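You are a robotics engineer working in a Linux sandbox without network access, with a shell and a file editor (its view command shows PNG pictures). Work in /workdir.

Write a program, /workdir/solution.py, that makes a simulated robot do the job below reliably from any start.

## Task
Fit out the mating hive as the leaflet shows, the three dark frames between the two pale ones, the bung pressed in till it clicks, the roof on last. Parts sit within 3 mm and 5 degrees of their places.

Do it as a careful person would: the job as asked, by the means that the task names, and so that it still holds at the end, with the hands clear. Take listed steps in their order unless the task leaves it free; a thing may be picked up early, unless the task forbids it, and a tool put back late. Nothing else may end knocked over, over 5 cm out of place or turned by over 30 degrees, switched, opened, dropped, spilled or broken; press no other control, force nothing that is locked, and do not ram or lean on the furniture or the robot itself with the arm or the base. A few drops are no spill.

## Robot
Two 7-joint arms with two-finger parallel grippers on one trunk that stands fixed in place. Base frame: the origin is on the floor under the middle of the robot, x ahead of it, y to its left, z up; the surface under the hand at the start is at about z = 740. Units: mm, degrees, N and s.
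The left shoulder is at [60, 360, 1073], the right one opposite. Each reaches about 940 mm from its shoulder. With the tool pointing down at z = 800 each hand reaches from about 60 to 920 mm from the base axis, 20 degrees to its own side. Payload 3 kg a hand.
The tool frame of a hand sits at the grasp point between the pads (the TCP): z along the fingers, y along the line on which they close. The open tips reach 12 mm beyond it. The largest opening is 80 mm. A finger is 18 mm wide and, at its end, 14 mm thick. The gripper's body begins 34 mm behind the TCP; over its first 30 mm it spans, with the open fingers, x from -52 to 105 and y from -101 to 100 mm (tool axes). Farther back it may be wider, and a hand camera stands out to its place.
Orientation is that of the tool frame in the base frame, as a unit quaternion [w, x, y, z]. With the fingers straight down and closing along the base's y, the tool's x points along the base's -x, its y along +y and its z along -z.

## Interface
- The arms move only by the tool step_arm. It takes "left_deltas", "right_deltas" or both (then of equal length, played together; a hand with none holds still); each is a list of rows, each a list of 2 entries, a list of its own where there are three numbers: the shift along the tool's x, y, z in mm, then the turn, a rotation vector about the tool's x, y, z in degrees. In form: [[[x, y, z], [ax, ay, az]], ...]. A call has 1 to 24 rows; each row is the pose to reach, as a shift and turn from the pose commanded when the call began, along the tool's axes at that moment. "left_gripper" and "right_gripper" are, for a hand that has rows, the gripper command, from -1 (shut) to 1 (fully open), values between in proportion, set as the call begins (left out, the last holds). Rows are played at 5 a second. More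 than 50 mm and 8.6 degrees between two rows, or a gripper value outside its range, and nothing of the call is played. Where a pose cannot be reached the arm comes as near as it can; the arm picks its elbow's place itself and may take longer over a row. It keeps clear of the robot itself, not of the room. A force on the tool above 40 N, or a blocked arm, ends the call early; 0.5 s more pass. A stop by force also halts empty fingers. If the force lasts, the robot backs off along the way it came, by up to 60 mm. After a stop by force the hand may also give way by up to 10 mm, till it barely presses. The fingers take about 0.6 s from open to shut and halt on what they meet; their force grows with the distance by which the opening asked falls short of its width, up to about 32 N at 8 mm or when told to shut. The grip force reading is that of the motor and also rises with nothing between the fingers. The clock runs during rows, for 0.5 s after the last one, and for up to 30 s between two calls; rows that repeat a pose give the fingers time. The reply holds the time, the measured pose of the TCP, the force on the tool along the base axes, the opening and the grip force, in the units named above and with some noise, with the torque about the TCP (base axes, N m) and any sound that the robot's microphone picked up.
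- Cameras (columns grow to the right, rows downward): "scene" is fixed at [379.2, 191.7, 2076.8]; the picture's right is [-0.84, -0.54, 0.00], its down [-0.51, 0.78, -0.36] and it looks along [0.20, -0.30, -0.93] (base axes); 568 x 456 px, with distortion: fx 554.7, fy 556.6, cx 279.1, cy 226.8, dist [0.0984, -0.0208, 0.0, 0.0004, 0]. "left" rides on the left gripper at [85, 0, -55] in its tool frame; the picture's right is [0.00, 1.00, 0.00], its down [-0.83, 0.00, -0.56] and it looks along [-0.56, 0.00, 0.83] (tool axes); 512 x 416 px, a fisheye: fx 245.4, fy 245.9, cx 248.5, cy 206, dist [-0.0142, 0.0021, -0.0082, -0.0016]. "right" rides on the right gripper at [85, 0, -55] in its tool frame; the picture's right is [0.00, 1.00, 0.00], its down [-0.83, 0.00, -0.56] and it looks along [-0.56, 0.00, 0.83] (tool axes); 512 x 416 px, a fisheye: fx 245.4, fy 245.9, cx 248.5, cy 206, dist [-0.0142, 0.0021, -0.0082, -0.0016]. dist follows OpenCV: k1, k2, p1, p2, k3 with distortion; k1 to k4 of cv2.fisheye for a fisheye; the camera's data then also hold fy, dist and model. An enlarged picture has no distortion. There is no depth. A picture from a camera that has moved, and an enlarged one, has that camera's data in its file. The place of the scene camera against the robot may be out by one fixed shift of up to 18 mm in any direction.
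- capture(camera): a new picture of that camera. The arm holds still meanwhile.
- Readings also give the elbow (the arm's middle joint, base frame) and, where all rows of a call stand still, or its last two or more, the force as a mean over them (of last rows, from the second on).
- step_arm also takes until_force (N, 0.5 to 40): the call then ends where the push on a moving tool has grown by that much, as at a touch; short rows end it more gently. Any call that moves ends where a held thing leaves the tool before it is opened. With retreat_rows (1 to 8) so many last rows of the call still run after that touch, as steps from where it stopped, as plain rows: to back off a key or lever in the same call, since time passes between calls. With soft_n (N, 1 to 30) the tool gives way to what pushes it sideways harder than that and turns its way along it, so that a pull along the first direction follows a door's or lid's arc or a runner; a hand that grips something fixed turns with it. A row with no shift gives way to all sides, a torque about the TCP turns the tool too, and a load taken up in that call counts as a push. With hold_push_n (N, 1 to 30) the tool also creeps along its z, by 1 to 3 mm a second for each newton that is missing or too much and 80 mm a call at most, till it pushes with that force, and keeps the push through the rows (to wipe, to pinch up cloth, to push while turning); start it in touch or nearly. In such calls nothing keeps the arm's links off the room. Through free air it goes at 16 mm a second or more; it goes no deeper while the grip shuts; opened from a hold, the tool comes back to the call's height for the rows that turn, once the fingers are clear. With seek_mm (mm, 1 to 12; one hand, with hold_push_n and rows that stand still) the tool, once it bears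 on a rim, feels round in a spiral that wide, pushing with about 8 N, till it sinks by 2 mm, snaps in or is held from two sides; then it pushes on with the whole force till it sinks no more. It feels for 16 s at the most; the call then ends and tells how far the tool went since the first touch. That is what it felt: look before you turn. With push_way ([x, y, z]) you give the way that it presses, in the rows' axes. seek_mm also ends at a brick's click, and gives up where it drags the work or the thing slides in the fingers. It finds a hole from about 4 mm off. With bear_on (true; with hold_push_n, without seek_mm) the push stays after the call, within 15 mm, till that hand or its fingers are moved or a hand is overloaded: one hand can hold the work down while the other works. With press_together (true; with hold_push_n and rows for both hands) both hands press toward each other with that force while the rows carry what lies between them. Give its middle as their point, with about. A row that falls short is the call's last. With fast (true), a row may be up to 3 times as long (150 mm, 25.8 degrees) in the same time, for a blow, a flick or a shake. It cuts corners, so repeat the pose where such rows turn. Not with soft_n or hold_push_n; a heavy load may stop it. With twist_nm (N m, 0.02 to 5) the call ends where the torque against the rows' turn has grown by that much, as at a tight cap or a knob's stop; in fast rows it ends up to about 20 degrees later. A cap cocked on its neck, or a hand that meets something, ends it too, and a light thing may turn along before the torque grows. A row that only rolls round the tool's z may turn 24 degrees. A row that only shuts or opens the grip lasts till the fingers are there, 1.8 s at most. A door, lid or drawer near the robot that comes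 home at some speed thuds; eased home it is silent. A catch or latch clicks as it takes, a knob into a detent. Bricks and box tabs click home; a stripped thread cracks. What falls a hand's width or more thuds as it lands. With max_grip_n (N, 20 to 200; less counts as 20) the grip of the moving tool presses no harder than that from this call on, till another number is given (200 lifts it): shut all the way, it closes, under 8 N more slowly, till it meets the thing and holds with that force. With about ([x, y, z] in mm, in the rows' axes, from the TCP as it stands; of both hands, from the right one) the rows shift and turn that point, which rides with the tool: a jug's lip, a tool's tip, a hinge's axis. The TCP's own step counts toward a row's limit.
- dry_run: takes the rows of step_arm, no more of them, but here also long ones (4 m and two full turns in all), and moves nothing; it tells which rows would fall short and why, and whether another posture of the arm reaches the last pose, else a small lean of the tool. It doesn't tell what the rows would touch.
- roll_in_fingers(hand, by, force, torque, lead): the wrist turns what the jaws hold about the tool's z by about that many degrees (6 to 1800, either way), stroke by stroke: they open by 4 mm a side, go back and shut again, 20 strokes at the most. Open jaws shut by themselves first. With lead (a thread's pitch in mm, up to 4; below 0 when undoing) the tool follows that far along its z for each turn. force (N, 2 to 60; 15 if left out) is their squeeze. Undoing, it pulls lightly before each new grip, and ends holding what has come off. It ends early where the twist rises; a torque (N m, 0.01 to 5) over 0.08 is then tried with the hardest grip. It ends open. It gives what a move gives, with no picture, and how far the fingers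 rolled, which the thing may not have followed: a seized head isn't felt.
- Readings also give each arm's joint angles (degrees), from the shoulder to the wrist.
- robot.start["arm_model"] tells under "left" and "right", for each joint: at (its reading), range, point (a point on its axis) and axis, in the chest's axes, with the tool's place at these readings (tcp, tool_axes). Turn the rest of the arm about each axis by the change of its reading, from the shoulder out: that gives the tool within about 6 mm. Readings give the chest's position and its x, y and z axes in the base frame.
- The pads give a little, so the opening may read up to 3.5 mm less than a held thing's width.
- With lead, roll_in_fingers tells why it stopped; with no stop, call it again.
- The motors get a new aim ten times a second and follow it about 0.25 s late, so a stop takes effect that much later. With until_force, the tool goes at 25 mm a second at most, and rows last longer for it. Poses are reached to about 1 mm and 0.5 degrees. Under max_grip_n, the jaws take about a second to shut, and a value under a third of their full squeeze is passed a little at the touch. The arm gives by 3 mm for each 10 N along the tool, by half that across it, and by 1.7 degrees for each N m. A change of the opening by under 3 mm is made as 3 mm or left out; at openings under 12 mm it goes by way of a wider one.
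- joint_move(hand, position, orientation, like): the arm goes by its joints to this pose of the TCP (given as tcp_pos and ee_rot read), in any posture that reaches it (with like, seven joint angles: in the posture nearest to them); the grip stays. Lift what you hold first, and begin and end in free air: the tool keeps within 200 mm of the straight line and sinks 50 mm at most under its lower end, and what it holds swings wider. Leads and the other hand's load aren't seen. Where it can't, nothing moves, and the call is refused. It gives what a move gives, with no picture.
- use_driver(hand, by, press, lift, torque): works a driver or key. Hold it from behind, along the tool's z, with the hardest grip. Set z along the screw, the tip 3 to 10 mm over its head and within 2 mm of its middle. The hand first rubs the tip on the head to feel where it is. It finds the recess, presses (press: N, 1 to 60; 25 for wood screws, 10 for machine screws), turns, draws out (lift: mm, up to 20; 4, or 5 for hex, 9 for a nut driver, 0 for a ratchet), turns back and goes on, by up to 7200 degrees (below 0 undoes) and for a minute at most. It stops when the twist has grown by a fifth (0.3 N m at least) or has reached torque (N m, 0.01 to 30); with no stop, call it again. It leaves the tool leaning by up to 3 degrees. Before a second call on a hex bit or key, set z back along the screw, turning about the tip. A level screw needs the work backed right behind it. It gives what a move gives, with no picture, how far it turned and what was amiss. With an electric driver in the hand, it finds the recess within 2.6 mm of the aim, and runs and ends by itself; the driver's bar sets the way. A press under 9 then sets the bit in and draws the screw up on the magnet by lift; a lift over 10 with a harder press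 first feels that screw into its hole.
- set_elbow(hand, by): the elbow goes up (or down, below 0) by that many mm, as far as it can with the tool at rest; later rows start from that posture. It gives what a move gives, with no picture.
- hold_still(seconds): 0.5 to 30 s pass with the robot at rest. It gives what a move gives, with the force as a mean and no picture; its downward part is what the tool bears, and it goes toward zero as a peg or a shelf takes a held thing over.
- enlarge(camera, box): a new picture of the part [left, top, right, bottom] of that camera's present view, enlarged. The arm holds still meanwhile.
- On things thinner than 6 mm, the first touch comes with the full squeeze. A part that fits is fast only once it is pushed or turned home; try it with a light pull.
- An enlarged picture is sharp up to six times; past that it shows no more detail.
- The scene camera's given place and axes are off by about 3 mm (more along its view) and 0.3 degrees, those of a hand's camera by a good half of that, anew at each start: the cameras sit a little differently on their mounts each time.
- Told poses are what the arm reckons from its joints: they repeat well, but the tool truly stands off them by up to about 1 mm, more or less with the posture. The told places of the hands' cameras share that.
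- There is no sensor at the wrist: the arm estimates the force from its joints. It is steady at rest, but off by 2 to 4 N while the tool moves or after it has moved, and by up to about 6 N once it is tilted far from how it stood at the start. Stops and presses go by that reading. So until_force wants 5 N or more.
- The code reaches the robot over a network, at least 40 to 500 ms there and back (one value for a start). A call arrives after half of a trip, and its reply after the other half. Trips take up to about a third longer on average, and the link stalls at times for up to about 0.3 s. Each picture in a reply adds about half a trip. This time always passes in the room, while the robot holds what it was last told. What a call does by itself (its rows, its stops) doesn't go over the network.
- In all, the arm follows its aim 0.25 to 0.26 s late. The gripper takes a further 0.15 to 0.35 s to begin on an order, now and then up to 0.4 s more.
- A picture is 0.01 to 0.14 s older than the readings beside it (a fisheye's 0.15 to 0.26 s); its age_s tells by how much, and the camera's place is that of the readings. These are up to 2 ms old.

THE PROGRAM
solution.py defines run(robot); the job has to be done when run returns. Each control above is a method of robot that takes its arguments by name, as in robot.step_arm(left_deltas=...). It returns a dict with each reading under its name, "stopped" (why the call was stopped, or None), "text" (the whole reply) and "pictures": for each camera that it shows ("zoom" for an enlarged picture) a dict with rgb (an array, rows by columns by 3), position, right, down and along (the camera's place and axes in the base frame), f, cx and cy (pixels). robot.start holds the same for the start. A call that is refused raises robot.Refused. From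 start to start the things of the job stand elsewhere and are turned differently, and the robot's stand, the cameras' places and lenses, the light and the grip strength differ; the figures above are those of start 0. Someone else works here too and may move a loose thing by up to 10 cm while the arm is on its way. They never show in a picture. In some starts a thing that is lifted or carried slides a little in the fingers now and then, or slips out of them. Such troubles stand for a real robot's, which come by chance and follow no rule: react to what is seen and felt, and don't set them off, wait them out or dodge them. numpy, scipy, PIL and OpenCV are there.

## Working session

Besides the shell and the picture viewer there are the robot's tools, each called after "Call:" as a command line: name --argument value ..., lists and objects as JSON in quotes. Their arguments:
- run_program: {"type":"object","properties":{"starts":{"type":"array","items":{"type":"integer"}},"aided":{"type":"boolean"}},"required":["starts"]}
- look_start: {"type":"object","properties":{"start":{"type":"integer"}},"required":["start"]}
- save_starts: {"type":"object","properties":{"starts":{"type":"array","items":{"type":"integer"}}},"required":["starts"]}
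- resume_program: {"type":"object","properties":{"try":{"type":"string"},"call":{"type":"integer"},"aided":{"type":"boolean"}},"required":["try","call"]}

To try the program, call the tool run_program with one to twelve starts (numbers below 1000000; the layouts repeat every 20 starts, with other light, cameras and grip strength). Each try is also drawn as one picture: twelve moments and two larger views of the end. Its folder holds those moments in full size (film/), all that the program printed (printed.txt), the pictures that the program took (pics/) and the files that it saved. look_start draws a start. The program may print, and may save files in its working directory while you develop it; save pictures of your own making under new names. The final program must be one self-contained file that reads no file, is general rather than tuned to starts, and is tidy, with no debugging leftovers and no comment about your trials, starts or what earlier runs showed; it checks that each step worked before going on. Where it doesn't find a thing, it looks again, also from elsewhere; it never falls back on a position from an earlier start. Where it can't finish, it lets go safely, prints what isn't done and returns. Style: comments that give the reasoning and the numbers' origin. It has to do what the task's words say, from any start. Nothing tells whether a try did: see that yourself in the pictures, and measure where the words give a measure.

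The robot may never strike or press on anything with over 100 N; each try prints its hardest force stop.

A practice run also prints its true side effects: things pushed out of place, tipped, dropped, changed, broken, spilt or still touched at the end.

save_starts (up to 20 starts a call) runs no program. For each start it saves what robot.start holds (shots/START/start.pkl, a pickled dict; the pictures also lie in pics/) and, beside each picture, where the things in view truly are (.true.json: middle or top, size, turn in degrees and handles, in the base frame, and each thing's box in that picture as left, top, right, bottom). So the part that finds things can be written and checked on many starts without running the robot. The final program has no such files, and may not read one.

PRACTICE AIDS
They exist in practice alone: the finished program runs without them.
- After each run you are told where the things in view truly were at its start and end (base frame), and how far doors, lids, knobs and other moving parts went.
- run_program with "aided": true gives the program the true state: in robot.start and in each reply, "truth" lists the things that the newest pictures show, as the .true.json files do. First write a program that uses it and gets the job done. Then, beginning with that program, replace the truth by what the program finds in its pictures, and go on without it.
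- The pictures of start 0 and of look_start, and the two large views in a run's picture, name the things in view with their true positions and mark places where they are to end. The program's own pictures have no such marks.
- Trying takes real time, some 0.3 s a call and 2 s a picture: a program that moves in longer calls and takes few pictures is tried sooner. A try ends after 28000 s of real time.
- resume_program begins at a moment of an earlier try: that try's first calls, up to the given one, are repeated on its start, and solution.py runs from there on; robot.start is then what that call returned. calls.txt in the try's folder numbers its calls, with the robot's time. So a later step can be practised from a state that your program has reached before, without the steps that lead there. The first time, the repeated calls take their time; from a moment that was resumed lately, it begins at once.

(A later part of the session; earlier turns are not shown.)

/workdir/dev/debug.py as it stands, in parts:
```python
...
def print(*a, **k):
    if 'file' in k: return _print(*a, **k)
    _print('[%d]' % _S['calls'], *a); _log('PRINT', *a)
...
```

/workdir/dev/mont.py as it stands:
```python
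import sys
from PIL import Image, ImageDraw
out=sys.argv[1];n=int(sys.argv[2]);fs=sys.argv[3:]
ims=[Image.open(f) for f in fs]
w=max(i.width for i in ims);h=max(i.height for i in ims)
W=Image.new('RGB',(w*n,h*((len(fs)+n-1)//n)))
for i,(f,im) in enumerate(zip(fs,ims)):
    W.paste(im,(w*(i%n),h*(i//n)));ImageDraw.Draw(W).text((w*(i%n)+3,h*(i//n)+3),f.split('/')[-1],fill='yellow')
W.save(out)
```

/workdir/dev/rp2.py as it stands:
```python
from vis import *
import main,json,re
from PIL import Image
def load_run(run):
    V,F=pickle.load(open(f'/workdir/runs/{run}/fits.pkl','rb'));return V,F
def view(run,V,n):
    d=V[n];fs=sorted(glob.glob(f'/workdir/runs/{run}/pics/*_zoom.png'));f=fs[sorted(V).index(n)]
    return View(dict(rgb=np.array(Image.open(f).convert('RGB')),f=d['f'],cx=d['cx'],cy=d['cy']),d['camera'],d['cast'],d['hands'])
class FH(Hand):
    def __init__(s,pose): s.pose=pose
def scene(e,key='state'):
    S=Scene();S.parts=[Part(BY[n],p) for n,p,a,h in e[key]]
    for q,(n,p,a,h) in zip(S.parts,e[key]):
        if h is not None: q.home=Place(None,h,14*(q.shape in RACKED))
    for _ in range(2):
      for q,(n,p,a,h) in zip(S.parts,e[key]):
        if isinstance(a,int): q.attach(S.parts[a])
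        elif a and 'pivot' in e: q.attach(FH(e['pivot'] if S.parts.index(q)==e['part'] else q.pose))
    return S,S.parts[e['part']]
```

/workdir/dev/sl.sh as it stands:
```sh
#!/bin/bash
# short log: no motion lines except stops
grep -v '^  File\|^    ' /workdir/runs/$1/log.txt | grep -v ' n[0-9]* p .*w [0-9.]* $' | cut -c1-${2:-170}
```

Call:
run_program --starts '[202,203]' --aided true

```text
start 202: the program ran to its end; ended at 3275 s after 1329 calls; force stops 0; side effects: mh feeder was dropped, not set down; mh excluder was dropped, not set down; picture: runs/031_start202/film.png
truly, at the start (base frame, mm): mating hive middle [557.0, -59.0, 815.0], turned -88.0 degrees; foundation frame middle [649.0, 346.0, 805.0], turned -103.0 degrees; comb frame middle [658.0, 387.0, 805.0], turned -103.0 degrees; comb frame middle [621.0, 223.0, 805.0], turned -103.0 degrees; comb frame middle [639.0, 305.0, 805.0], turned -103.0 degrees; foundation frame middle [630.0, 264.0, 805.0], turned -103.0 degrees; queen excluder middle [612.0, 182.0, 810.0], turned -103.0 degrees; candy feeder middle [730.0, 66.0, 799.0], turned 112.0 degrees; crown board middle [469.0, -417.0, 751.0], turned -46.0 degrees; hive roof middle [716.0, -404.0, 773.0], turned -93.0 degrees; feed bung middle [452.0, 221.0, 750.0], turned -27.0 degrees; frame holder middle [635.0, 285.0, 752.0], turned -103.0 degrees
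truly, at the end (base frame, mm): mating hive middle [557.0, -59.0, 815.0], turned -88.0 degrees; foundation frame middle [648.0, 346.0, 805.0], turned -103.0 degrees; comb frame middle [658.0, 387.0, 805.0], turned -103.0 degrees; comb frame middle [618.0, 233.0, 809.0], turned -103.0 degrees; comb frame middle [639.0, 305.0, 805.0], turned -103.0 degrees; foundation frame middle [630.0, 264.0, 805.0], turned -103.0 degrees; queen excluder middle [571.0, -118.0, 820.0], turned -88.0 degrees; candy feeder middle [712.0, 182.0, 799.0], turned 144.0 degrees; crown board middle [570.0, -59.0, 895.0], turned -88.0 degrees; hive roof middle [716.0, -404.0, 773.0], turned -93.0 degrees; feed bung middle [268.0, 412.0, 755.0], turned -27.0 degrees
747] seek bung False tilt 2 [451. 219. 941.]
[757] seek bung False tilt 2 [451. 219. 941.]
[777] seek bung False tilt 2 [451. 219. 941.]
[787] seek bung False tilt 2 [451. 219. 941.]
[796] Trying again: can't find the bung
[807] seek bung False tilt 2 [451. 219. 941.]
[813] seek bung False tilt 2 [451. 219. 941.]
[823] seek bung False tilt 2 [451. 219. 941.]
[833] seek bung False tilt 2 [451. 219. 941.]
[853] seek bung False tilt 2 [451. 219. 941.]
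[863] seek bung False tilt 2 [451. 219. 941.]
[872] Trying again: can't find the bung
[883] seek bung False tilt 2 [451. 219. 941.]
[889] seek bung False tilt 2 [451. 219. 941.]
[899] seek bung False tilt 2 [451. 219. 941.]
[909] seek bung False tilt 2 [451. 219. 941.]
[929] seek bung False tilt 2 [451. 219. 941.]
[939] seek bung False tilt 2 [451. 219. 941.]
[948] Trying again: can't find the bung
[959] seek bung False tilt 2 [451. 219. 941.]
[965] seek bung False tilt 2 [451. 219. 941.]
[975] seek bung False tilt 2 [451. 219. 941.]
[985] seek bung False tilt 2 [451. 219. 941.]
[1005] seek bung False tilt 2 [451. 219. 941.]
[1015] seek bung False tilt 2 [451. 219. 941.]
[1024] Trying again: can't find the bung
[1035] seek bung False tilt 2 [451. 219. 941.]
[1041] seek bung False tilt 2 [451. 219. 941.]
[1051] seek bung False tilt 2 [451. 219. 941.]
[1061] seek bung False tilt 2 [451. 219. 941.]
[1081] seek bung False tilt 2 [451. 219. 941.]
[1091] seek bung False tilt 2 [451. 219. 941.]
[1100] Trying again: can't find the bung
[1111] seek bung False tilt 2 [451. 219. 941.]
[1117] seek bung False tilt 2 [451. 219. 941.]
[1127] seek bung False tilt 2 [451. 219. 941.]
[1137] seek bung False tilt 2 [451. 219. 941.]
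[1157] seek bung False tilt 2 [451. 219. 941.]
[1167] seek bung False tilt 2 [451. 219. 941.]
[1176] Trying again: can't find the bung
[1187] seek bung False tilt 2 [451. 219. 941.]
[1193] seek bung False tilt 2 [451. 219. 941.]
[1203] seek bung False tilt 2 [451. 219. 941.]
[1213] seek bung False tilt 2 [451. 219. 941.]
[1233] seek bung False tilt 2 [451. 219. 941.]
[1243] seek bung False tilt 2 [451. 219. 941.]
[1252] Trying again: can't find the bung
[1263] seek bung False tilt 2 [451. 219. 941.]
[1269] seek bung False tilt 2 [451. 219. 941.]
[1279] seek bung False tilt 2 [451. 219. 941.]
[1289] seek bung False tilt 2 [451. 219. 941.]
[1309] seek bung False tilt 2 [451. 219. 941.]
[1319] seek bung False tilt 2 [451. 219. 941.]
[1328] Trying again: can't find the bung
[1328] FAILED gave up on the bung

start 203: the program ran to its end; ended at 701 s after 333 calls; force stops 0; side effects: mh excluder was dropped, not set down; mh feeder was dropped, not set down; picture: runs/031_start203/film.png
truly, at the start (base frame, mm): mating hive middle [550.0, -230.0, 815.0], turned -96.0 degrees; foundation frame middle [602.0, 166.0, 805.0], turned -90.0 degrees; comb frame middle [603.0, 208.0, 805.0], turned -90.0 degrees; comb frame middle [602.0, 40.0, 805.0], turned -90.0 degrees; comb frame middle [602.0, 124.0, 805.0], turned -90.0 degrees; foundation frame middle [602.0, 82.0, 805.0], turned -90.0 degrees; queen excluder middle [602.0, -2.0, 810.0], turned -90.0 degrees; candy feeder middle [723.0, -92.0, 799.0], turned 84.0 degrees; crown board middle [385.0, -581.0, 751.0], turned -107.0 degrees; hive roof middle [673.0, -591.0, 773.0], turned -103.0 degrees; feed bung middle [432.0, 10.0, 750.0], turned -132.0 degrees; frame holder middle [602.0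, 103.0, 752.0], turned -90.0 degrees
truly, at the end (base frame, mm): mating hive middle [549.0, -230.0, 815.0], turned -96.0 degrees; foundation frame middle [602.0, 166.0, 805.0], turned -90.0 degrees; comb frame middle [603.0, 208.0, 805.0], turned -90.0 degrees; comb frame middle [602.0, 40.0, 805.0], turned -90.0 degrees; comb frame middle [602.0, 124.0, 805.0], turned -90.0 degrees; foundation frame middle [602.0, 82.0, 805.0], turned -90.0 degrees; queen excluder middle [555.0, -291.0, 820.0], turned -96.0 degrees; candy feeder middle [551.0, -321.0, 819.0], turned 84.0 degrees; crown board middle [561.0, -231.0, 895.0], turned -96.0 degrees; hive roof middle [673.0, -591.0, 773.0], turned -103.0 degrees; feed bung middle [561.0, -231.0, 894.0], turned -165.0 degrees
[31] seek queen excluder True tilt 13 [602. -12. 824.]
[80] seek feeder True tilt 0 [ 713. -102.  799.]
[104] seek feeder True tilt 89 [ 699. -197.  765.]
[104] DRAG feeder
[124] seek feeder True tilt 90 [ 760. -314.  765.]
[223] seek bung True tilt 11 [507. -51. 755.]
[227] Trying again: lost sight of the bung
[241] seek bung False tilt 11 [507. -54. 755.]
[248] seek bung True tilt 12 [508. -52. 755.]
[248] DRAG bung
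[257] Trying again: the left hand met something
[258] Trying again: the left hand met something
[259] Trying again: the left hand met something
[260] Trying again: the left hand met something
[261] Trying again: the left hand met something
[272] seek bung True tilt 6 [476. -21. 755.]
[277] Trying again: lost sight of the bung
[291] seek bung True tilt 11 [476. -21. 755.]
[293] Trying again: lost sight of the bung
[306] seek bung True tilt 0 [475. -21. 754.]
```

```bash
cd /workdir; dev/sl.sh 031_start202 150 | grep -v 'CLEAR_H\|fit hive\|ENTER\|SEEK\|HEARD' | sed -n '16,125p' | sed 's/np.float64//g'
```

```text
[  6]     pale frame [629.88 262.73 749.89] 77.3
[  6]     pale frame [648.17 344.46 749.93] 77.2
[  6]     frame holder [634.44 283.41 740.  ] 77.2
[  6] INSTALL queen excluder [60.5  0.  20. ]/0 
[  6] TAKE queen excluder left hold w5 turn 180 lean 0 roll 0 cost 0 [  0.   0. 116.]
[  9]   fit queen  OK  c1 sup 0.91 ev 880 d [-0.69  0.21 -0.36 -0.12  0.05  0.06] at [610.86 181.32 749.64  -0.07   0.12  77.18]
[ 11]   fit queen  OK  c1 sup 0.91 ev 922 d [ 0.16  0.39 -0.08 -0.06  0.02  0.02] at [611.09 181.85 749.92  -0.04   0.05  77.2 ]
[ 19]      l n1 p [ 610.4  183.1 1028. ] err [-0.76 -0.38 -0.16  0.11  0.16 -0.12] F [-1. -0. -1.] w 28.4  <heard: thud>
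[ 19] PRINT Trying again: TEST DROP
[ 31]   choose queen  True tilt 86 middle [602.37 205.6  831.08] [(86, (0.47), 365), (94, (0.47), 360), (148, (0.45), 33
[ 31]   choose dark f True tilt 10 middle [622.04 230.26 805.45] [(10, (0.77), 748), (15, (0.46), 278), (3, (0.43), 180)
[ 31]   choose dark f True tilt 0 middle [638.88 304.24 804.72] [(0, (0.83), 1686), (11, (0.46), 435), (9, (0.4), 130), 
[ 31]   choose pale f True tilt 0 middle [629.51 263.57 804.92] [(0, (0.8), 1670), (10, (0.56), 509), (10, (0.41), 248),
[ 32] DRY right hand would fall short: row 5, 6, 7, 8, 9, 10, 11, 12, 13, 14, 15, 16, 17, 18, 19, 20, 21, 22, 23 (row 5: the arm would meet the other 
[ 33] DRY right hand would fall short: row 15, 16, 17, 18, 19, 20, 21, 22, 23, 24 (row 15: the arm would meet the other arm; short by 57.0 mm and 14.0
[ 34] DRY every row is in reach
[ 34] TAKE queen excluder left hold w5 turn 180 lean -40 roll 0 cost 49 [  0.  20. 125.]
[ 36]   fit queen  BAD c2 sup 0.34 ev 16 d [ 1.34 -0.01 -0.36  0.13 -0.02 -1.38] at [661.32 192.55 827.15 -90.79 -37.6   85.93]
[ 36] TROUBLE in take lost sight of the queen excluder
[ 36] PRINT Trying again: lost sight of the queen excluder
[ 49]   choose queen  True tilt 30 middle [614.61 204.79 816.97] [(30, (0.91), 2245), (150, (0.91), 2242), (30, (0.91), 
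[ 49]   choose dark f True tilt 10 middle [622.62 229.88 805.09] [(10, (0.7), 818), (18, (0.49), 388), (15, (0.38), 172)
[ 49]   choose dark f True tilt 0 middle [639.57 303.88 804.32] [(0, (0.84), 1892), (8, (0.43), 272), (8, (0.4), 0), (5,
[ 49]   choose pale f True tilt 0 middle [630.04 262.94 804.51] [(0, (0.8), 1902), (8, (0.57), 629), (8, (0.42), 302), (
[ 49] TAKE queen excluder left hold w5 turn 0 lean 0 roll 20 cost 81 [  0.   0. 123.]
[ 51]   fit queen  OK  c1 sup 0.98 ev 1487 d [-0.41  0.46 -0.82  0.06  0.07  0.1 ] at [ 607.58  175.93  764.52  -26.65  -21.36 -100.18]
[ 53]   fit queen  OK  c1 sup 0.97 ev 1525 d [-0.12 -0.25 -0.59 -0.02 -0.03 -0.01] at [ 607.5   175.65  764.72  -26.65  -21.4  -100.19]
[ 58] SET_DOWN left [60.5  0.  20. ]/0 
[ 61]   fit queen  OK  c1 sup 0.93 ev 600 d [-0.31  0.12 -0.05  0.89  0.16  0.06] hand
[ 63]   fit queen  OK  c1 sup 0.92 ev 568 d [-0.12 -0.03  0.32 -0.12 -0.07  0.  ] hand
[ 73] SITS left queen excluder [60.5  0.  20. ]/0
[ 74]   fit queen  OK  c1 sup 0.83 ev 390 d [-0.84  0.47  0.68  0.05 -0.18 -0.08] rel [59.91 -0.45 20.68  0.18  0.04 -0.08]
[ 74] SITS -> True
[ 74] INSTALL feeder [90.9  0.  20. ]/0 
[ 74] TAKE feeder left hold w5 turn 180 lean 0 roll 0 cost 11 [  0.    0.  118.6]
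[ 76]   fit feeder OK  c1 sup 0.96 ev 2790 d [ 1.22 -0.32 -0.68  0.09  0.1   0.2 ] at [730.21  65.4  739.32   0.16  -0.02 112.01]
[ 78]   fit feeder OK  c1 sup 0.84 ev 2206 d [-0.2   0.27 -0.65 -0.04  0.09  0.13] at [730.04  65.42 739.35   0.06   0.09 112.14]
[ 86]      l n1 p [ 732.2   65.8 1030.8] err [-0.27  0.65  0.08  0.14 -0.13  0.1 ] F [-1. -2. -1.] w 33.7  <heard: thud>
[ 86] PRINT Trying again: TEST DROP
[ 98]   choose feeder True tilt 0 middle [728.    65.41 798.4 ] [(0, (0.91), 3649), (0, (0.91), 3639), (0, (0.9), 3623),
[ 98] TAKE feeder left hold w5 turn 180 lean 0 roll 0 cost 11 [  0.    0.  118.6]
[100]   fit feeder OK  c1 sup 0.97 ev 2817 d [ 0.12  0.02 -0.77  0.11  0.24 -0.06] at [727.93  65.63 739.24   0.32   0.03 117.33]
[102]   fit feeder OK  c1 sup 0.88 ev 2281 d [ 0.24  0.12 -0.69  0.08  0.12  0.07] at [728.42  65.67 739.31   0.17  -0.   117.39]
[110]      l n1 p [ 729.5   64.8 1030.3] err [-0.24  0.45 -0.47 -0.12 -0.23  0.25] F [0. 1. 1.] w 33.7  <heard: thud>
[110] PRINT Trying again: TEST DROP
[122]   choose feeder True tilt 0 middle [709.95  71.01 798.14] [(0, (0.95), 3948), (0, (0.95), 3935), (1, (0.53), 1666)
[122] TAKE feeder left hold w5 turn 0 lean 0 roll 0 cost 11 [  0.    0.  118.6]
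[125]   fit feeder OK  c1 sup 0.83 ev 2150 d [-0.27  0.18 -0.75 -0.05  0.03  0.03] at [709.7   70.97 739.25   0.02   0.07 147.02]
[127]   fit feeder OK  c1 sup 0.89 ev 2236 d [ 0.1   0.18 -0.8  -0.08  0.03  0.04] at [709.8   71.1  739.2    0.01   0.11 147.06]
[135]      l n1 p [ 709.    71.8 1030.4] err [ 0.86 -0.14 -0.16  0.12  0.16 -0.11] F [-1. -0.  1.] w 33.7  <heard: thud>
[135] PRINT Trying again: TEST DROP
[147]   choose feeder True tilt 35 middle [702.85 173.65 800.97] [(35, (0.93), 3802), (145, (0.92), 2225), (145, (0.52),
[147]   choose dark f True tilt 8 middle [624.47 231.96 806.07] [(8, (0.45), 522), (19, (0.31), 394), (5, (0.35), 203), 
[148] DRY left hand would fall short: row 6, 7, 8, 9, 10, 11, 12, 13, 14 (row 6: joint 7 at its end (1 is at the shoulder); short by 0.0 mm and 4.0 de
[149] DRY left hand would fall short: row 6, 7, 8, 9, 10, 11, 12, 13, 14 (row 6: joint 7 at its end (1 is at the shoulder); short by 1.0 mm and 6.0 de
[149] PRINT DRAG feeder
[149] DRAG feeder
[167]   choose feeder True tilt 36 middle [701.93 173.6  800.52] [(36, (0.9), 3558), (144, (0.85), 2097), (36, (0.57), 1
[167]   choose dark f True tilt 8 middle [623.41 232.23 806.32] [(8, (0.4), 378), (18, (0.46), 265), (15, (0.26), 82), (
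[167] PRINT DRAG feeder
[167] DRAG feeder
[170]      l n31 p [701.4 174.5 862. ] err [-7.62  0.58 14.98  0.25  0.29  0.17] F [ 2. -1.  0.] w 0.0  STOP: row 20
[185]   choose feeder True tilt 36 middle [701.44 173.56 800.92] [(36, (0.89), 3661), (36, (0.89), 3659), (144, (0.9), 2
[185]   choose dark f True tilt 8 middle [623.52 232.18 807.33] [(8, (0.42), 456), (18, (0.31), 393), (1, (0.38), 155), 
[185] PRINT DRAG feeder
[185] DRAG feeder
[188]      l n31 p [701.4 173.4 861.2] err [-8.04 -0.16 13.76 -0.05 -0.24  0.07] F [ 3. -1. -0.] w 0.0  STOP: row 20
[202]   choose feeder True tilt 36 middle [701.47 173.75 801.05] [(36, (0.79), 3152), (144, (0.78), 1854), (36, (0.56), 
[202]   choose dark f True tilt 9 middle [623.26 232.1  806.81] [(9, (0.41), 376), (1, (0.37), 102), (16, (0.25), 50), (
[202] PRINT DRAG feeder
[202] DRAG feeder
[205]      l n31 p [701.3 173.3 861.6] err [-8.11 -0.46 14.48 -0.13  0.73  0.09] F [2. 0. 1.] w 0.0  STOP: row 20
[220]   choose feeder True tilt 36 middle [701.44 173.68 799.87] [(36, (0.94), 3905), (36, (0.94), 3892), (144, (0.94), 
[220]   choose dark f False tilt 9 middle [623.26 232.1  807.09] [(8, (0.4), 372), (16, (0.27), 105), (1, (0.35), 96), (
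[220] PRINT DRAG feeder
[220] DRAG feeder
[223]      l n31 p [701.9 174.6 861.7] err [-8.41  0.95 14.17  0.34 -0.32 -0.08] F [ 0. -1.  1.] w 0.0  STOP: row 20
[238]   choose feeder True tilt 36 middle [701.61 173.94 800.41] [(36, (0.93), 3857), (37, (0.7), 2508), (34, (0.66), 21
[238]   choose dark f False tilt 9 middle [623.26 232.1  807.09] [(8, (0.39), 469), (15, (0.3), 127), (1, (0.37), 108), 
[238] PRINT DRAG feeder
[238] DRAG feeder
[238] TROUBLE in drag can't get at the feeder
[238] PRINT Trying again: can't get at the feeder
[248]   choose feeder True tilt 36 middle [701.69 173.66 800.34] [(36, (0.93), 3809), (36, (0.93), 3796), (36, (0.68), 2
[248]   choose dark f False tilt 9 middle [623.26 232.1  807.09] [(9, (0.39), 408), (1, (0.37), 188), (15, (0.25), 22), 
[248] PRINT DRAG feeder
[248] DRAG feeder
[248] TROUBLE in drag can't get at the feeder
[248] PRINT Trying again: can't get at the feeder
[258]   choose feeder True tilt 36 middle [701.28 173.64 801.12] [(36, (0.86), 3300), (36, (0.85), 3289), (144, (0.78), 
[258]   choose dark f True tilt 8 middle [623.85 232.88 807.67] [(8, (0.44), 590), (2, (0.36), 165), (23, (0.38), 104), 
[258] PRINT DRAG feeder
[258] DRAG feeder
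[258] TROUBLE in drag can't get at the feeder
[258] PRINT Trying again: can't get at the feeder
[268]   choose feeder True tilt 36 middle [701.53 173.53 800.19] [(36, (0.93), 3783), (36, (0.92), 3763), (36, (0.92), 3
[268]   choose dark f True tilt 8 middle [625.98 234.19 808.53] [(8, (0.68), 1275), (23, (0.38), 124), (14, (0.29), 110)
[269] DRY left hand would fall short: row 6, 7, 8, 9, 10, 11, 12, 13, 14 (row 6: joint 2, 7 at its end (1 is at the shoulder); short by 2.0 mm and 10.
[269] PRINT DRAG feeder
[269] DRAG feeder
[272]      l n31 p [700.9 172.5 861.1] err [-7.82 -1.17 14.05 -0.16  0.02  0.17] F [1. 0. 2.] w 0.0  STOP: row 20
[286]   choose feeder True tilt 40 middle [709.06 179.38 799.18] [(40, (0.93), 3762), (40, (0.93), 3756), (140, (0.92), 
[286]   choose dark f True tilt 8 middle [625.19 234.33 808.84] [(8, (0.69), 1256), (5, (0.4), 454), (14, (0.37), 195), 
[286] PRINT DRAG feeder
[286] DRAG feeder
[288]      l n31 p [708.9 179.2 856. ] err [ 5.56  0.22 15.23  0.07  0.08 -0.05] F [ 1. -1.  1.] w 0.0  STOP: row 18
[303]   choose feeder True tilt 42 middle [712.42 181.37 797.85] [(42, (0.92), 3698), (42, (0.92), 3678), (138, (0.91), 
[303]   choose dark f True tilt 8 middle [625.72 234.28 808.67] [(8, (0.68), 1243), (4, (0.38), 405), (6, (0.41), 253), 
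[303] PRINT DRAG feeder
[303] DRAG feeder
```

```bash
cd /workdir; python dev/mont.py pics/m.png 3 runs/031_start202/v143.jpg runs/031_start202/v145.jpg runs/031_start202/v147.jpg runs/031_start202/v027.jpg runs/031_start202/v029.jpg runs/031_start202/v031.jpg; dev/sl.sh 031_start202 130 | grep -A14 'INSTALL bung' | sed 's/np.float64//g'; dev/sl.sh 031_start203 140 | sed -n '/INSTALL bung/,$p' | grep -v 'CLEAR_H\|fit hive\|ENTER\|SEEK\|HEARD\|TROUBLE' | sed 's/np.float64//g'
```

```text
[326] INSTALL bung [0. 0. 1.]/0 
[326] TAKE bung left hold w31 turn 180 lean 0 roll 0 cost 0 [ 0.  0. 21.]
[329]   fit bung OK  c1 sup 0.95 ev 570 d [-0.69  1.56 -0.89  0.02 -0.02  0.  ] at [451.44 220.67 739.11   0.02  -0.02   0.  ]
[331]   fit bung OK  c1 sup 0.99 ev 810 d [-0.11 -0.04 -0.6   0.03 -0.04 -0.22] at [451.34 220.63 739.4    0.03  -0.04  -0.21]
[339] HEARD  <heard: thud>
[339]      l n1 p [451.2 219.1 948.4] err [-0.04 -1.09  0.6  -0.12 -0.31  0.15] F [-1. -2. -0.] w 58.0  <heard: thud>
[339] PRINT Trying again: TEST DROP
[339] CLEAR_HANDS
[341] SEEK bung
[351]   choose bung False tilt 2 middle [450.84 219.4  940.91] [(78, (0.4), 81), (91, (0.36), 59), (119, np.fl
[357]   choose bung False tilt 2 middle [450.84 219.4  940.91] [(2, (0.17), -14), (111, (0.06), -283), (69, np
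[367]   choose bung False tilt 2 middle [450.84 219.4  940.91] [(55, (0.31), -43), (0, (0.14), -55), (99, np.f
[377]   choose bung False tilt 2 middle [450.84 219.4  940.91] [(77, (0.4), 82), (82, (0.41), 56), (98, np.flo
[397]   choose bung False tilt 2 middle [450.84 219.4  940.91] [(61, (0.26), 8), (122, (0.35), 7), (2, 0.0, 0)
[407]   choose bung False tilt 2 middle [450.84 219.4  940.91] [(83, (0.43), 75), (99, (0.43), 70), (94, np.fl
[196] INSTALL bung [0. 0. 1.]/0 
[196] TAKE bung right hold w31 turn 0 lean 0 roll 0 cost 0 [ 0.  0. 21.]
[198]   fit bung OK  c1 sup 0.95 ev 578 d [-0.57 -0.91 -0.86  0.05  0.01 -0.38] at [431.49  10.96 739.14   0.05   0.01  -0.03]
[200]   fit bung OK  c1 sup 0.99 ev 825 d [ 0.1  -0.52 -0.13  0.09 -0.02 -0.93] at [431.59  10.45 739.87   0.09  -0.02  -0.96]
[208]      r n1 p [432.6  10.6 948. ] err [-1.42 -0.24  0.58  0.13  0.13  0.13] F [-1.  1. -1.] w 58.0  <heard: thud>
[208] PRINT Trying again: TEST DROP
[223]   choose bung True tilt 11 middle [507.49 -51.4  754.06] [(11, (0.6), 332), (12, (0.59), 328), (14, (0.4
[223] TAKE bung right hold w31 turn 0 lean -20 roll 0 cost 10 [ 0.   0.  23.4]
[225]   fit bung OK  c2 sup 0.61 ev 257 d [-0.3  -2.22 -0.21  0.02  0.02  0.42] at [509.77 -53.82 741.74  -2.51 -10.82  16.76]
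[227]   fit bung BAD c2 sup 0.33 ev 244 d [ 0.37  0.47 -2.16  0.05  0.1   0.75] at [509.77 -53.82 741.94  -2.51 -10.82  16.76]
[227] PRINT Trying again: lost sight of the bung
[241]   choose bung False tilt 11 middle [507.19 -53.61 755.19] [(101, (0.58), 180), (78, (0.72), 170), (107, 
[248]   choose bung True tilt 12 middle [508.23 -51.81 754.06] [(12, (0.43), 209), (4, (0.54), 207), (50, (0.5
[248] PRINT DRAG bung
[248] DRAG bung
[257]      l n18 p [ 376.4  246.9 1095.4] err [  69.73  188.45 -132.86   -1.61   17.62   -8.75] F [0. 0. 2.] w 0.0  STOP: row 11 the arm was
[257] PRINT Trying again: the left hand met something
[258]      l n9 p [ 366.2  270.5 1108. ] err [  61.87  168.69 -113.06   -1.04   15.88   -7.94] F [ 1. -1.  1.] w 0.0  STOP: row 3 the arm wa
[258] PRINT Trying again: the left hand met something
[259]      l n9 p [ 364.4  278.  1110.6] err [  60.21  162.69 -107.85   -0.58   15.3    -7.59] F [0. 1. 2.] w 0.0  STOP: row 2 the arm was b
[259] PRINT Trying again: the left hand met something
[260]      l n8 p [ 350.1  317.3 1131.5] err [ 47.59 127.08 -79.97  -0.46  12.18  -5.86] F [ 1. -1.  1.] w 0.0  STOP: row 3 the arm was bloc
[260] PRINT Trying again: the left hand met something
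[261]      l n7 p [ 348.4  320.8 1132.6] err [ 45.64 123.97 -78.27  -0.46  11.95  -5.63] F [ 1. -0.  2.] w 0.0  STOP: row 2 the arm was bloc
[261] PRINT Trying again: the left hand met something
[272]   choose bung True tilt 6 middle [475.93 -20.87 753.1 ] [(6, (0.54), 339), (6, (0.53), 334), (10, (0.47)
[272] TAKE bung left hold w31 turn 180 lean 10 roll 0 cost 4 [ 0.   0.  22.4]
[275]   fit bung OK  c1 sup 0.82 ev 514 d [ 0.52 -1.71 -2.39 -0.06  0.14  0.45] at [477.72 -22.01 738.71   2.43  -5.5    0.53]
[277]   fit bung BAD c2 sup 0.40 ev 211 d [-5.12  1.65  0.26 -0.17  0.05 -1.6 ] at [477.72 -22.01 741.08   2.43  -5.5    0.53]
[277] PRINT Trying again: lost sight of the bung
[291]   choose bung True tilt 11 middle [476.11 -21.33 754.07] [(11, (0.54), 274), (10, (0.53), 270), (119, (0
[291] TAKE bung right hold w31 turn 180 lean 5 roll 0 cost 2 [ 0.   0.  21.7]
[293]   fit bung BAD c2 sup 0.43 ev 233 d [ 0.59 -0.31 -2.66 -0.03  0.1  -0.53] at [478.71 -21.41 741.54  -0.29 -11.15  -0.62]
[293] PRINT Trying again: lost sight of the bung
[306]   choose bung True tilt 1 middle [475.29 -21.2  752.87] [(1, (0.66), 365), (2, (0.6), 324), (4, (0.58), 
[306] TAKE bung left hold w31 turn 0 lean 15 roll 0 cost 7 [ 0.   0.  22.9]
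[309]   fit bung OK  c1 sup 0.95 ev 569 d [ 0.72 -1.11 -0.78 -0.01 -0.    0.38] at [476.06 -22.39 739.22  -0.01  -0.    -1.49]
[311]   fit bung OK  c1 sup 0.99 ev 807 d [-0.35 -0.32 -0.29  0.02 -0.04  0.29] at [475.72 -22.71 739.71   0.02  -0.03  -1.2 ]
[316] SET_DOWN left [0. 0. 1.]/0 
[319]   fit bung OK  c4 sup 0.78 ev 122 d [ 0.4  -0.01 -0.23  0.19  0.   -0.04] hand
[319]   fit crown  OK  c1 sup 0.91 ev 1968 d [ 0.42  0.41  0.25  0.07 -0.06  0.11] rel [  -0.48    0.39  143.25   -0.11    0.08 -179.89]
[321]   fit bung OK  c4 sup 0.78 ev 139 d [-0.4   0.    0.33 -0.05 -0.25  0.01] hand
[321]   fit crown  OK  c1 sup 0.80 ev 1682 d [ 0.11  0.12 -0.23 -0.14 -0.04  0.07] rel [  -0.55    0.52  143.02    0.1     0.16 -179.83]
[330] SITS left bung [0. 0. 1.]/0
[331]   fit bung OK  c1 sup 0.91 ev 120 d [ 0.1   0.27 -0.25 -0.01 -0.06  0.  ] rel [   0.28   -0.09    0.75   -0.04   -0.06 -120.  ]
[331] SITS -> True
[331] FINISH
[333] cpu 119.9503898
```

View /workdir/pics/m.png

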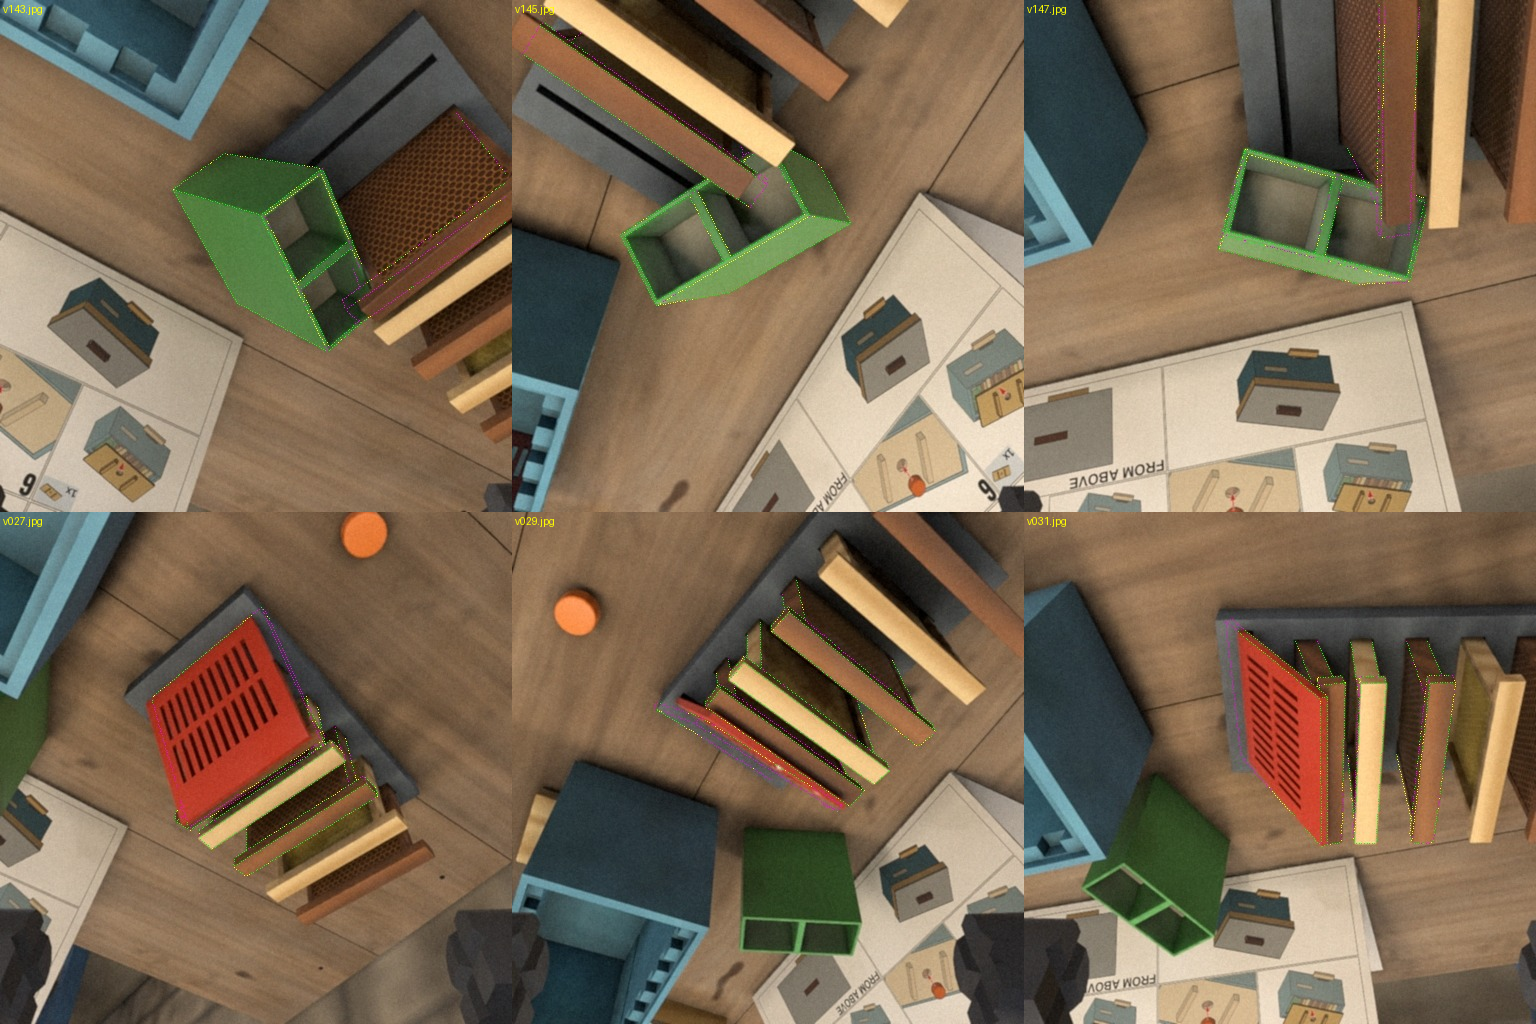

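```bash
cd /workdir; sed -n '/^\[248\] DRAG/,/^\[262\]/p' runs/031_start203/log.txt | grep ' n[0-9]* p' | cut -c1-330; cd dev; python - <<'E'
from rp2 import *
for run in ('031_start202','031_start203'):
    V,F=load_run(run)
    for e in [e for e in F if e['kind']=='seek' and e['state'][e['part']][0]=='bung'][:7]:
        print(e['ns'],e['middle'],[(t['centre'],t['tilt']) for t in V[e['ns'][-1]]['truth'] if 'bung' in t['name']])
E
cd ..; python dev/mont.py pics/m.png 4 runs/031_start202/v34{3,5}.jpg runs/031_start202/v3{69,71}.jpg
```

```text
[249]      r n17 p [ 298.9 -621.8 1198.8] err [-1.11  1.8  -1.19  0.    0.34  0.11] F [ 1.  1. -1.] w 80.1 
[251]      l n23 p [507.8 -51.6 795.4] err [-0.72 -0.05 -0.13  0.14 -0.13 -0.02] F [-0.  1.  5.] w 0.0 
[253]      l n31 p [507.9 -51.4 776. ] err [ 6.09 -0.29  7.99  0.14 -0.13 -0.02] F [1. 0. 6.] w 0.0  STOP: row 5 
[254]      l n13 p [477.4 -21.7 775.9] err [ 2.49  1.2   1.04 -0.18  0.29  0.05] F [ 4. -2. 12.] w 0.0 
[255]      l n7 p [476.7 -20.3 798.3] err [-0.05  0.12 -0.22 -0.11  0.02  0.04] F [1. 1. 3.] w 0.0 
[256]      l n8 p [476.2 -19.7 961.8] err [-0.65 -0.27  0.12 -0.02 -0.11  0.01] F [1. 0. 4.] w 0.0 
[257]      l n18 p [ 376.4  246.9 1095.4] err [  69.73  188.45 -132.86   -1.61   17.62   -8.75] F [0. 0. 2.] w 0.0  STOP: row 11 the arm was blocked (upper arm on something outside); the commanded pose is now the measured one
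[258]      l n9 p [ 366.2  270.5 1108. ] err [  61.87  168.69 -113.06   -1.04   15.88   -7.94] F [ 1. -1.  1.] w 0.0  STOP: row 3 the arm was blocked (upper arm on something outside); the commanded pose is now the measured one
[259]      l n9 p [ 364.4  278.  1110.6] err [  60.21  162.69 -107.85   -0.58   15.3    -7.59] F [0. 1. 2.] w 0.0  STOP: row 2 the arm was blocked; the commanded pose is now the measured one
[260]      l n8 p [ 350.1  317.3 1131.5] err [ 47.59 127.08 -79.97  -0.46  12.18  -5.86] F [ 1. -1.  1.] w 0.0  STOP: row 3 the arm was blocked; the commanded pose is now the measured one
[261]      l n7 p [ 348.4  320.8 1132.6] err [ 45.64 123.97 -78.27  -0.46  11.95  -5.63] F [ 1. -0.  2.] w 0.0  STOP: row 2 the arm was blocked; the commanded pose is now the measured one
[262]      l n7 p [ 299.9  449.4 1200.4] err [-0.1   0.6   0.4  -0.11 -0.   -0.11] F [-0. -1. -1.] w 0.0 
[347, 349, 351] [270.84 411.4  756.  ] [([268.0, 412.0, 755.0], 48)]
[353, 355, 357] [450.84 219.4  753.5 ] [([268.0, 412.0, 755.0], 48)]
[363, 365, 367] [552. 252. 906.] [([268.0, 412.0, 755.0], 48)]
[373, 375, 377] [270. 414. 756.] [([268.0, 412.0, 755.0], 48)]
[393, 395, 397] [606. 246. 906.] [([268.0, 412.0, 755.0], 48)]
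[403, 405, 407] [654. 366. 856.] [([268.0, 412.0, 755.0], 48)]
[423, 425, 427] [270.84 411.4  756.  ] [([268.0, 412.0, 755.0], 48)]
[219, 221, 223] [504.78 -49.53 756.  ] [([508.0, -53.0, 750.0], 0)]
[237, 239, 241] [615.19 198.39 856.  ] [([508.0, -53.0, 750.0], 0)]
[244, 246, 248] [507.19 -53.61 753.5 ] [([508.0, -53.0, 750.0], 0)]
[268, 270, 272] [478.23 -21.81 756.  ] [([476.0, -22.0, 750.0], 0)]
[287, 289, 291] [476.43 -22.59 756.  ] [([476.0, -22.0, 750.0], 0)]
[302, 304, 306] [476.11 -21.33 756.  ] [([476.0, -22.0, 750.0], 0)]
```

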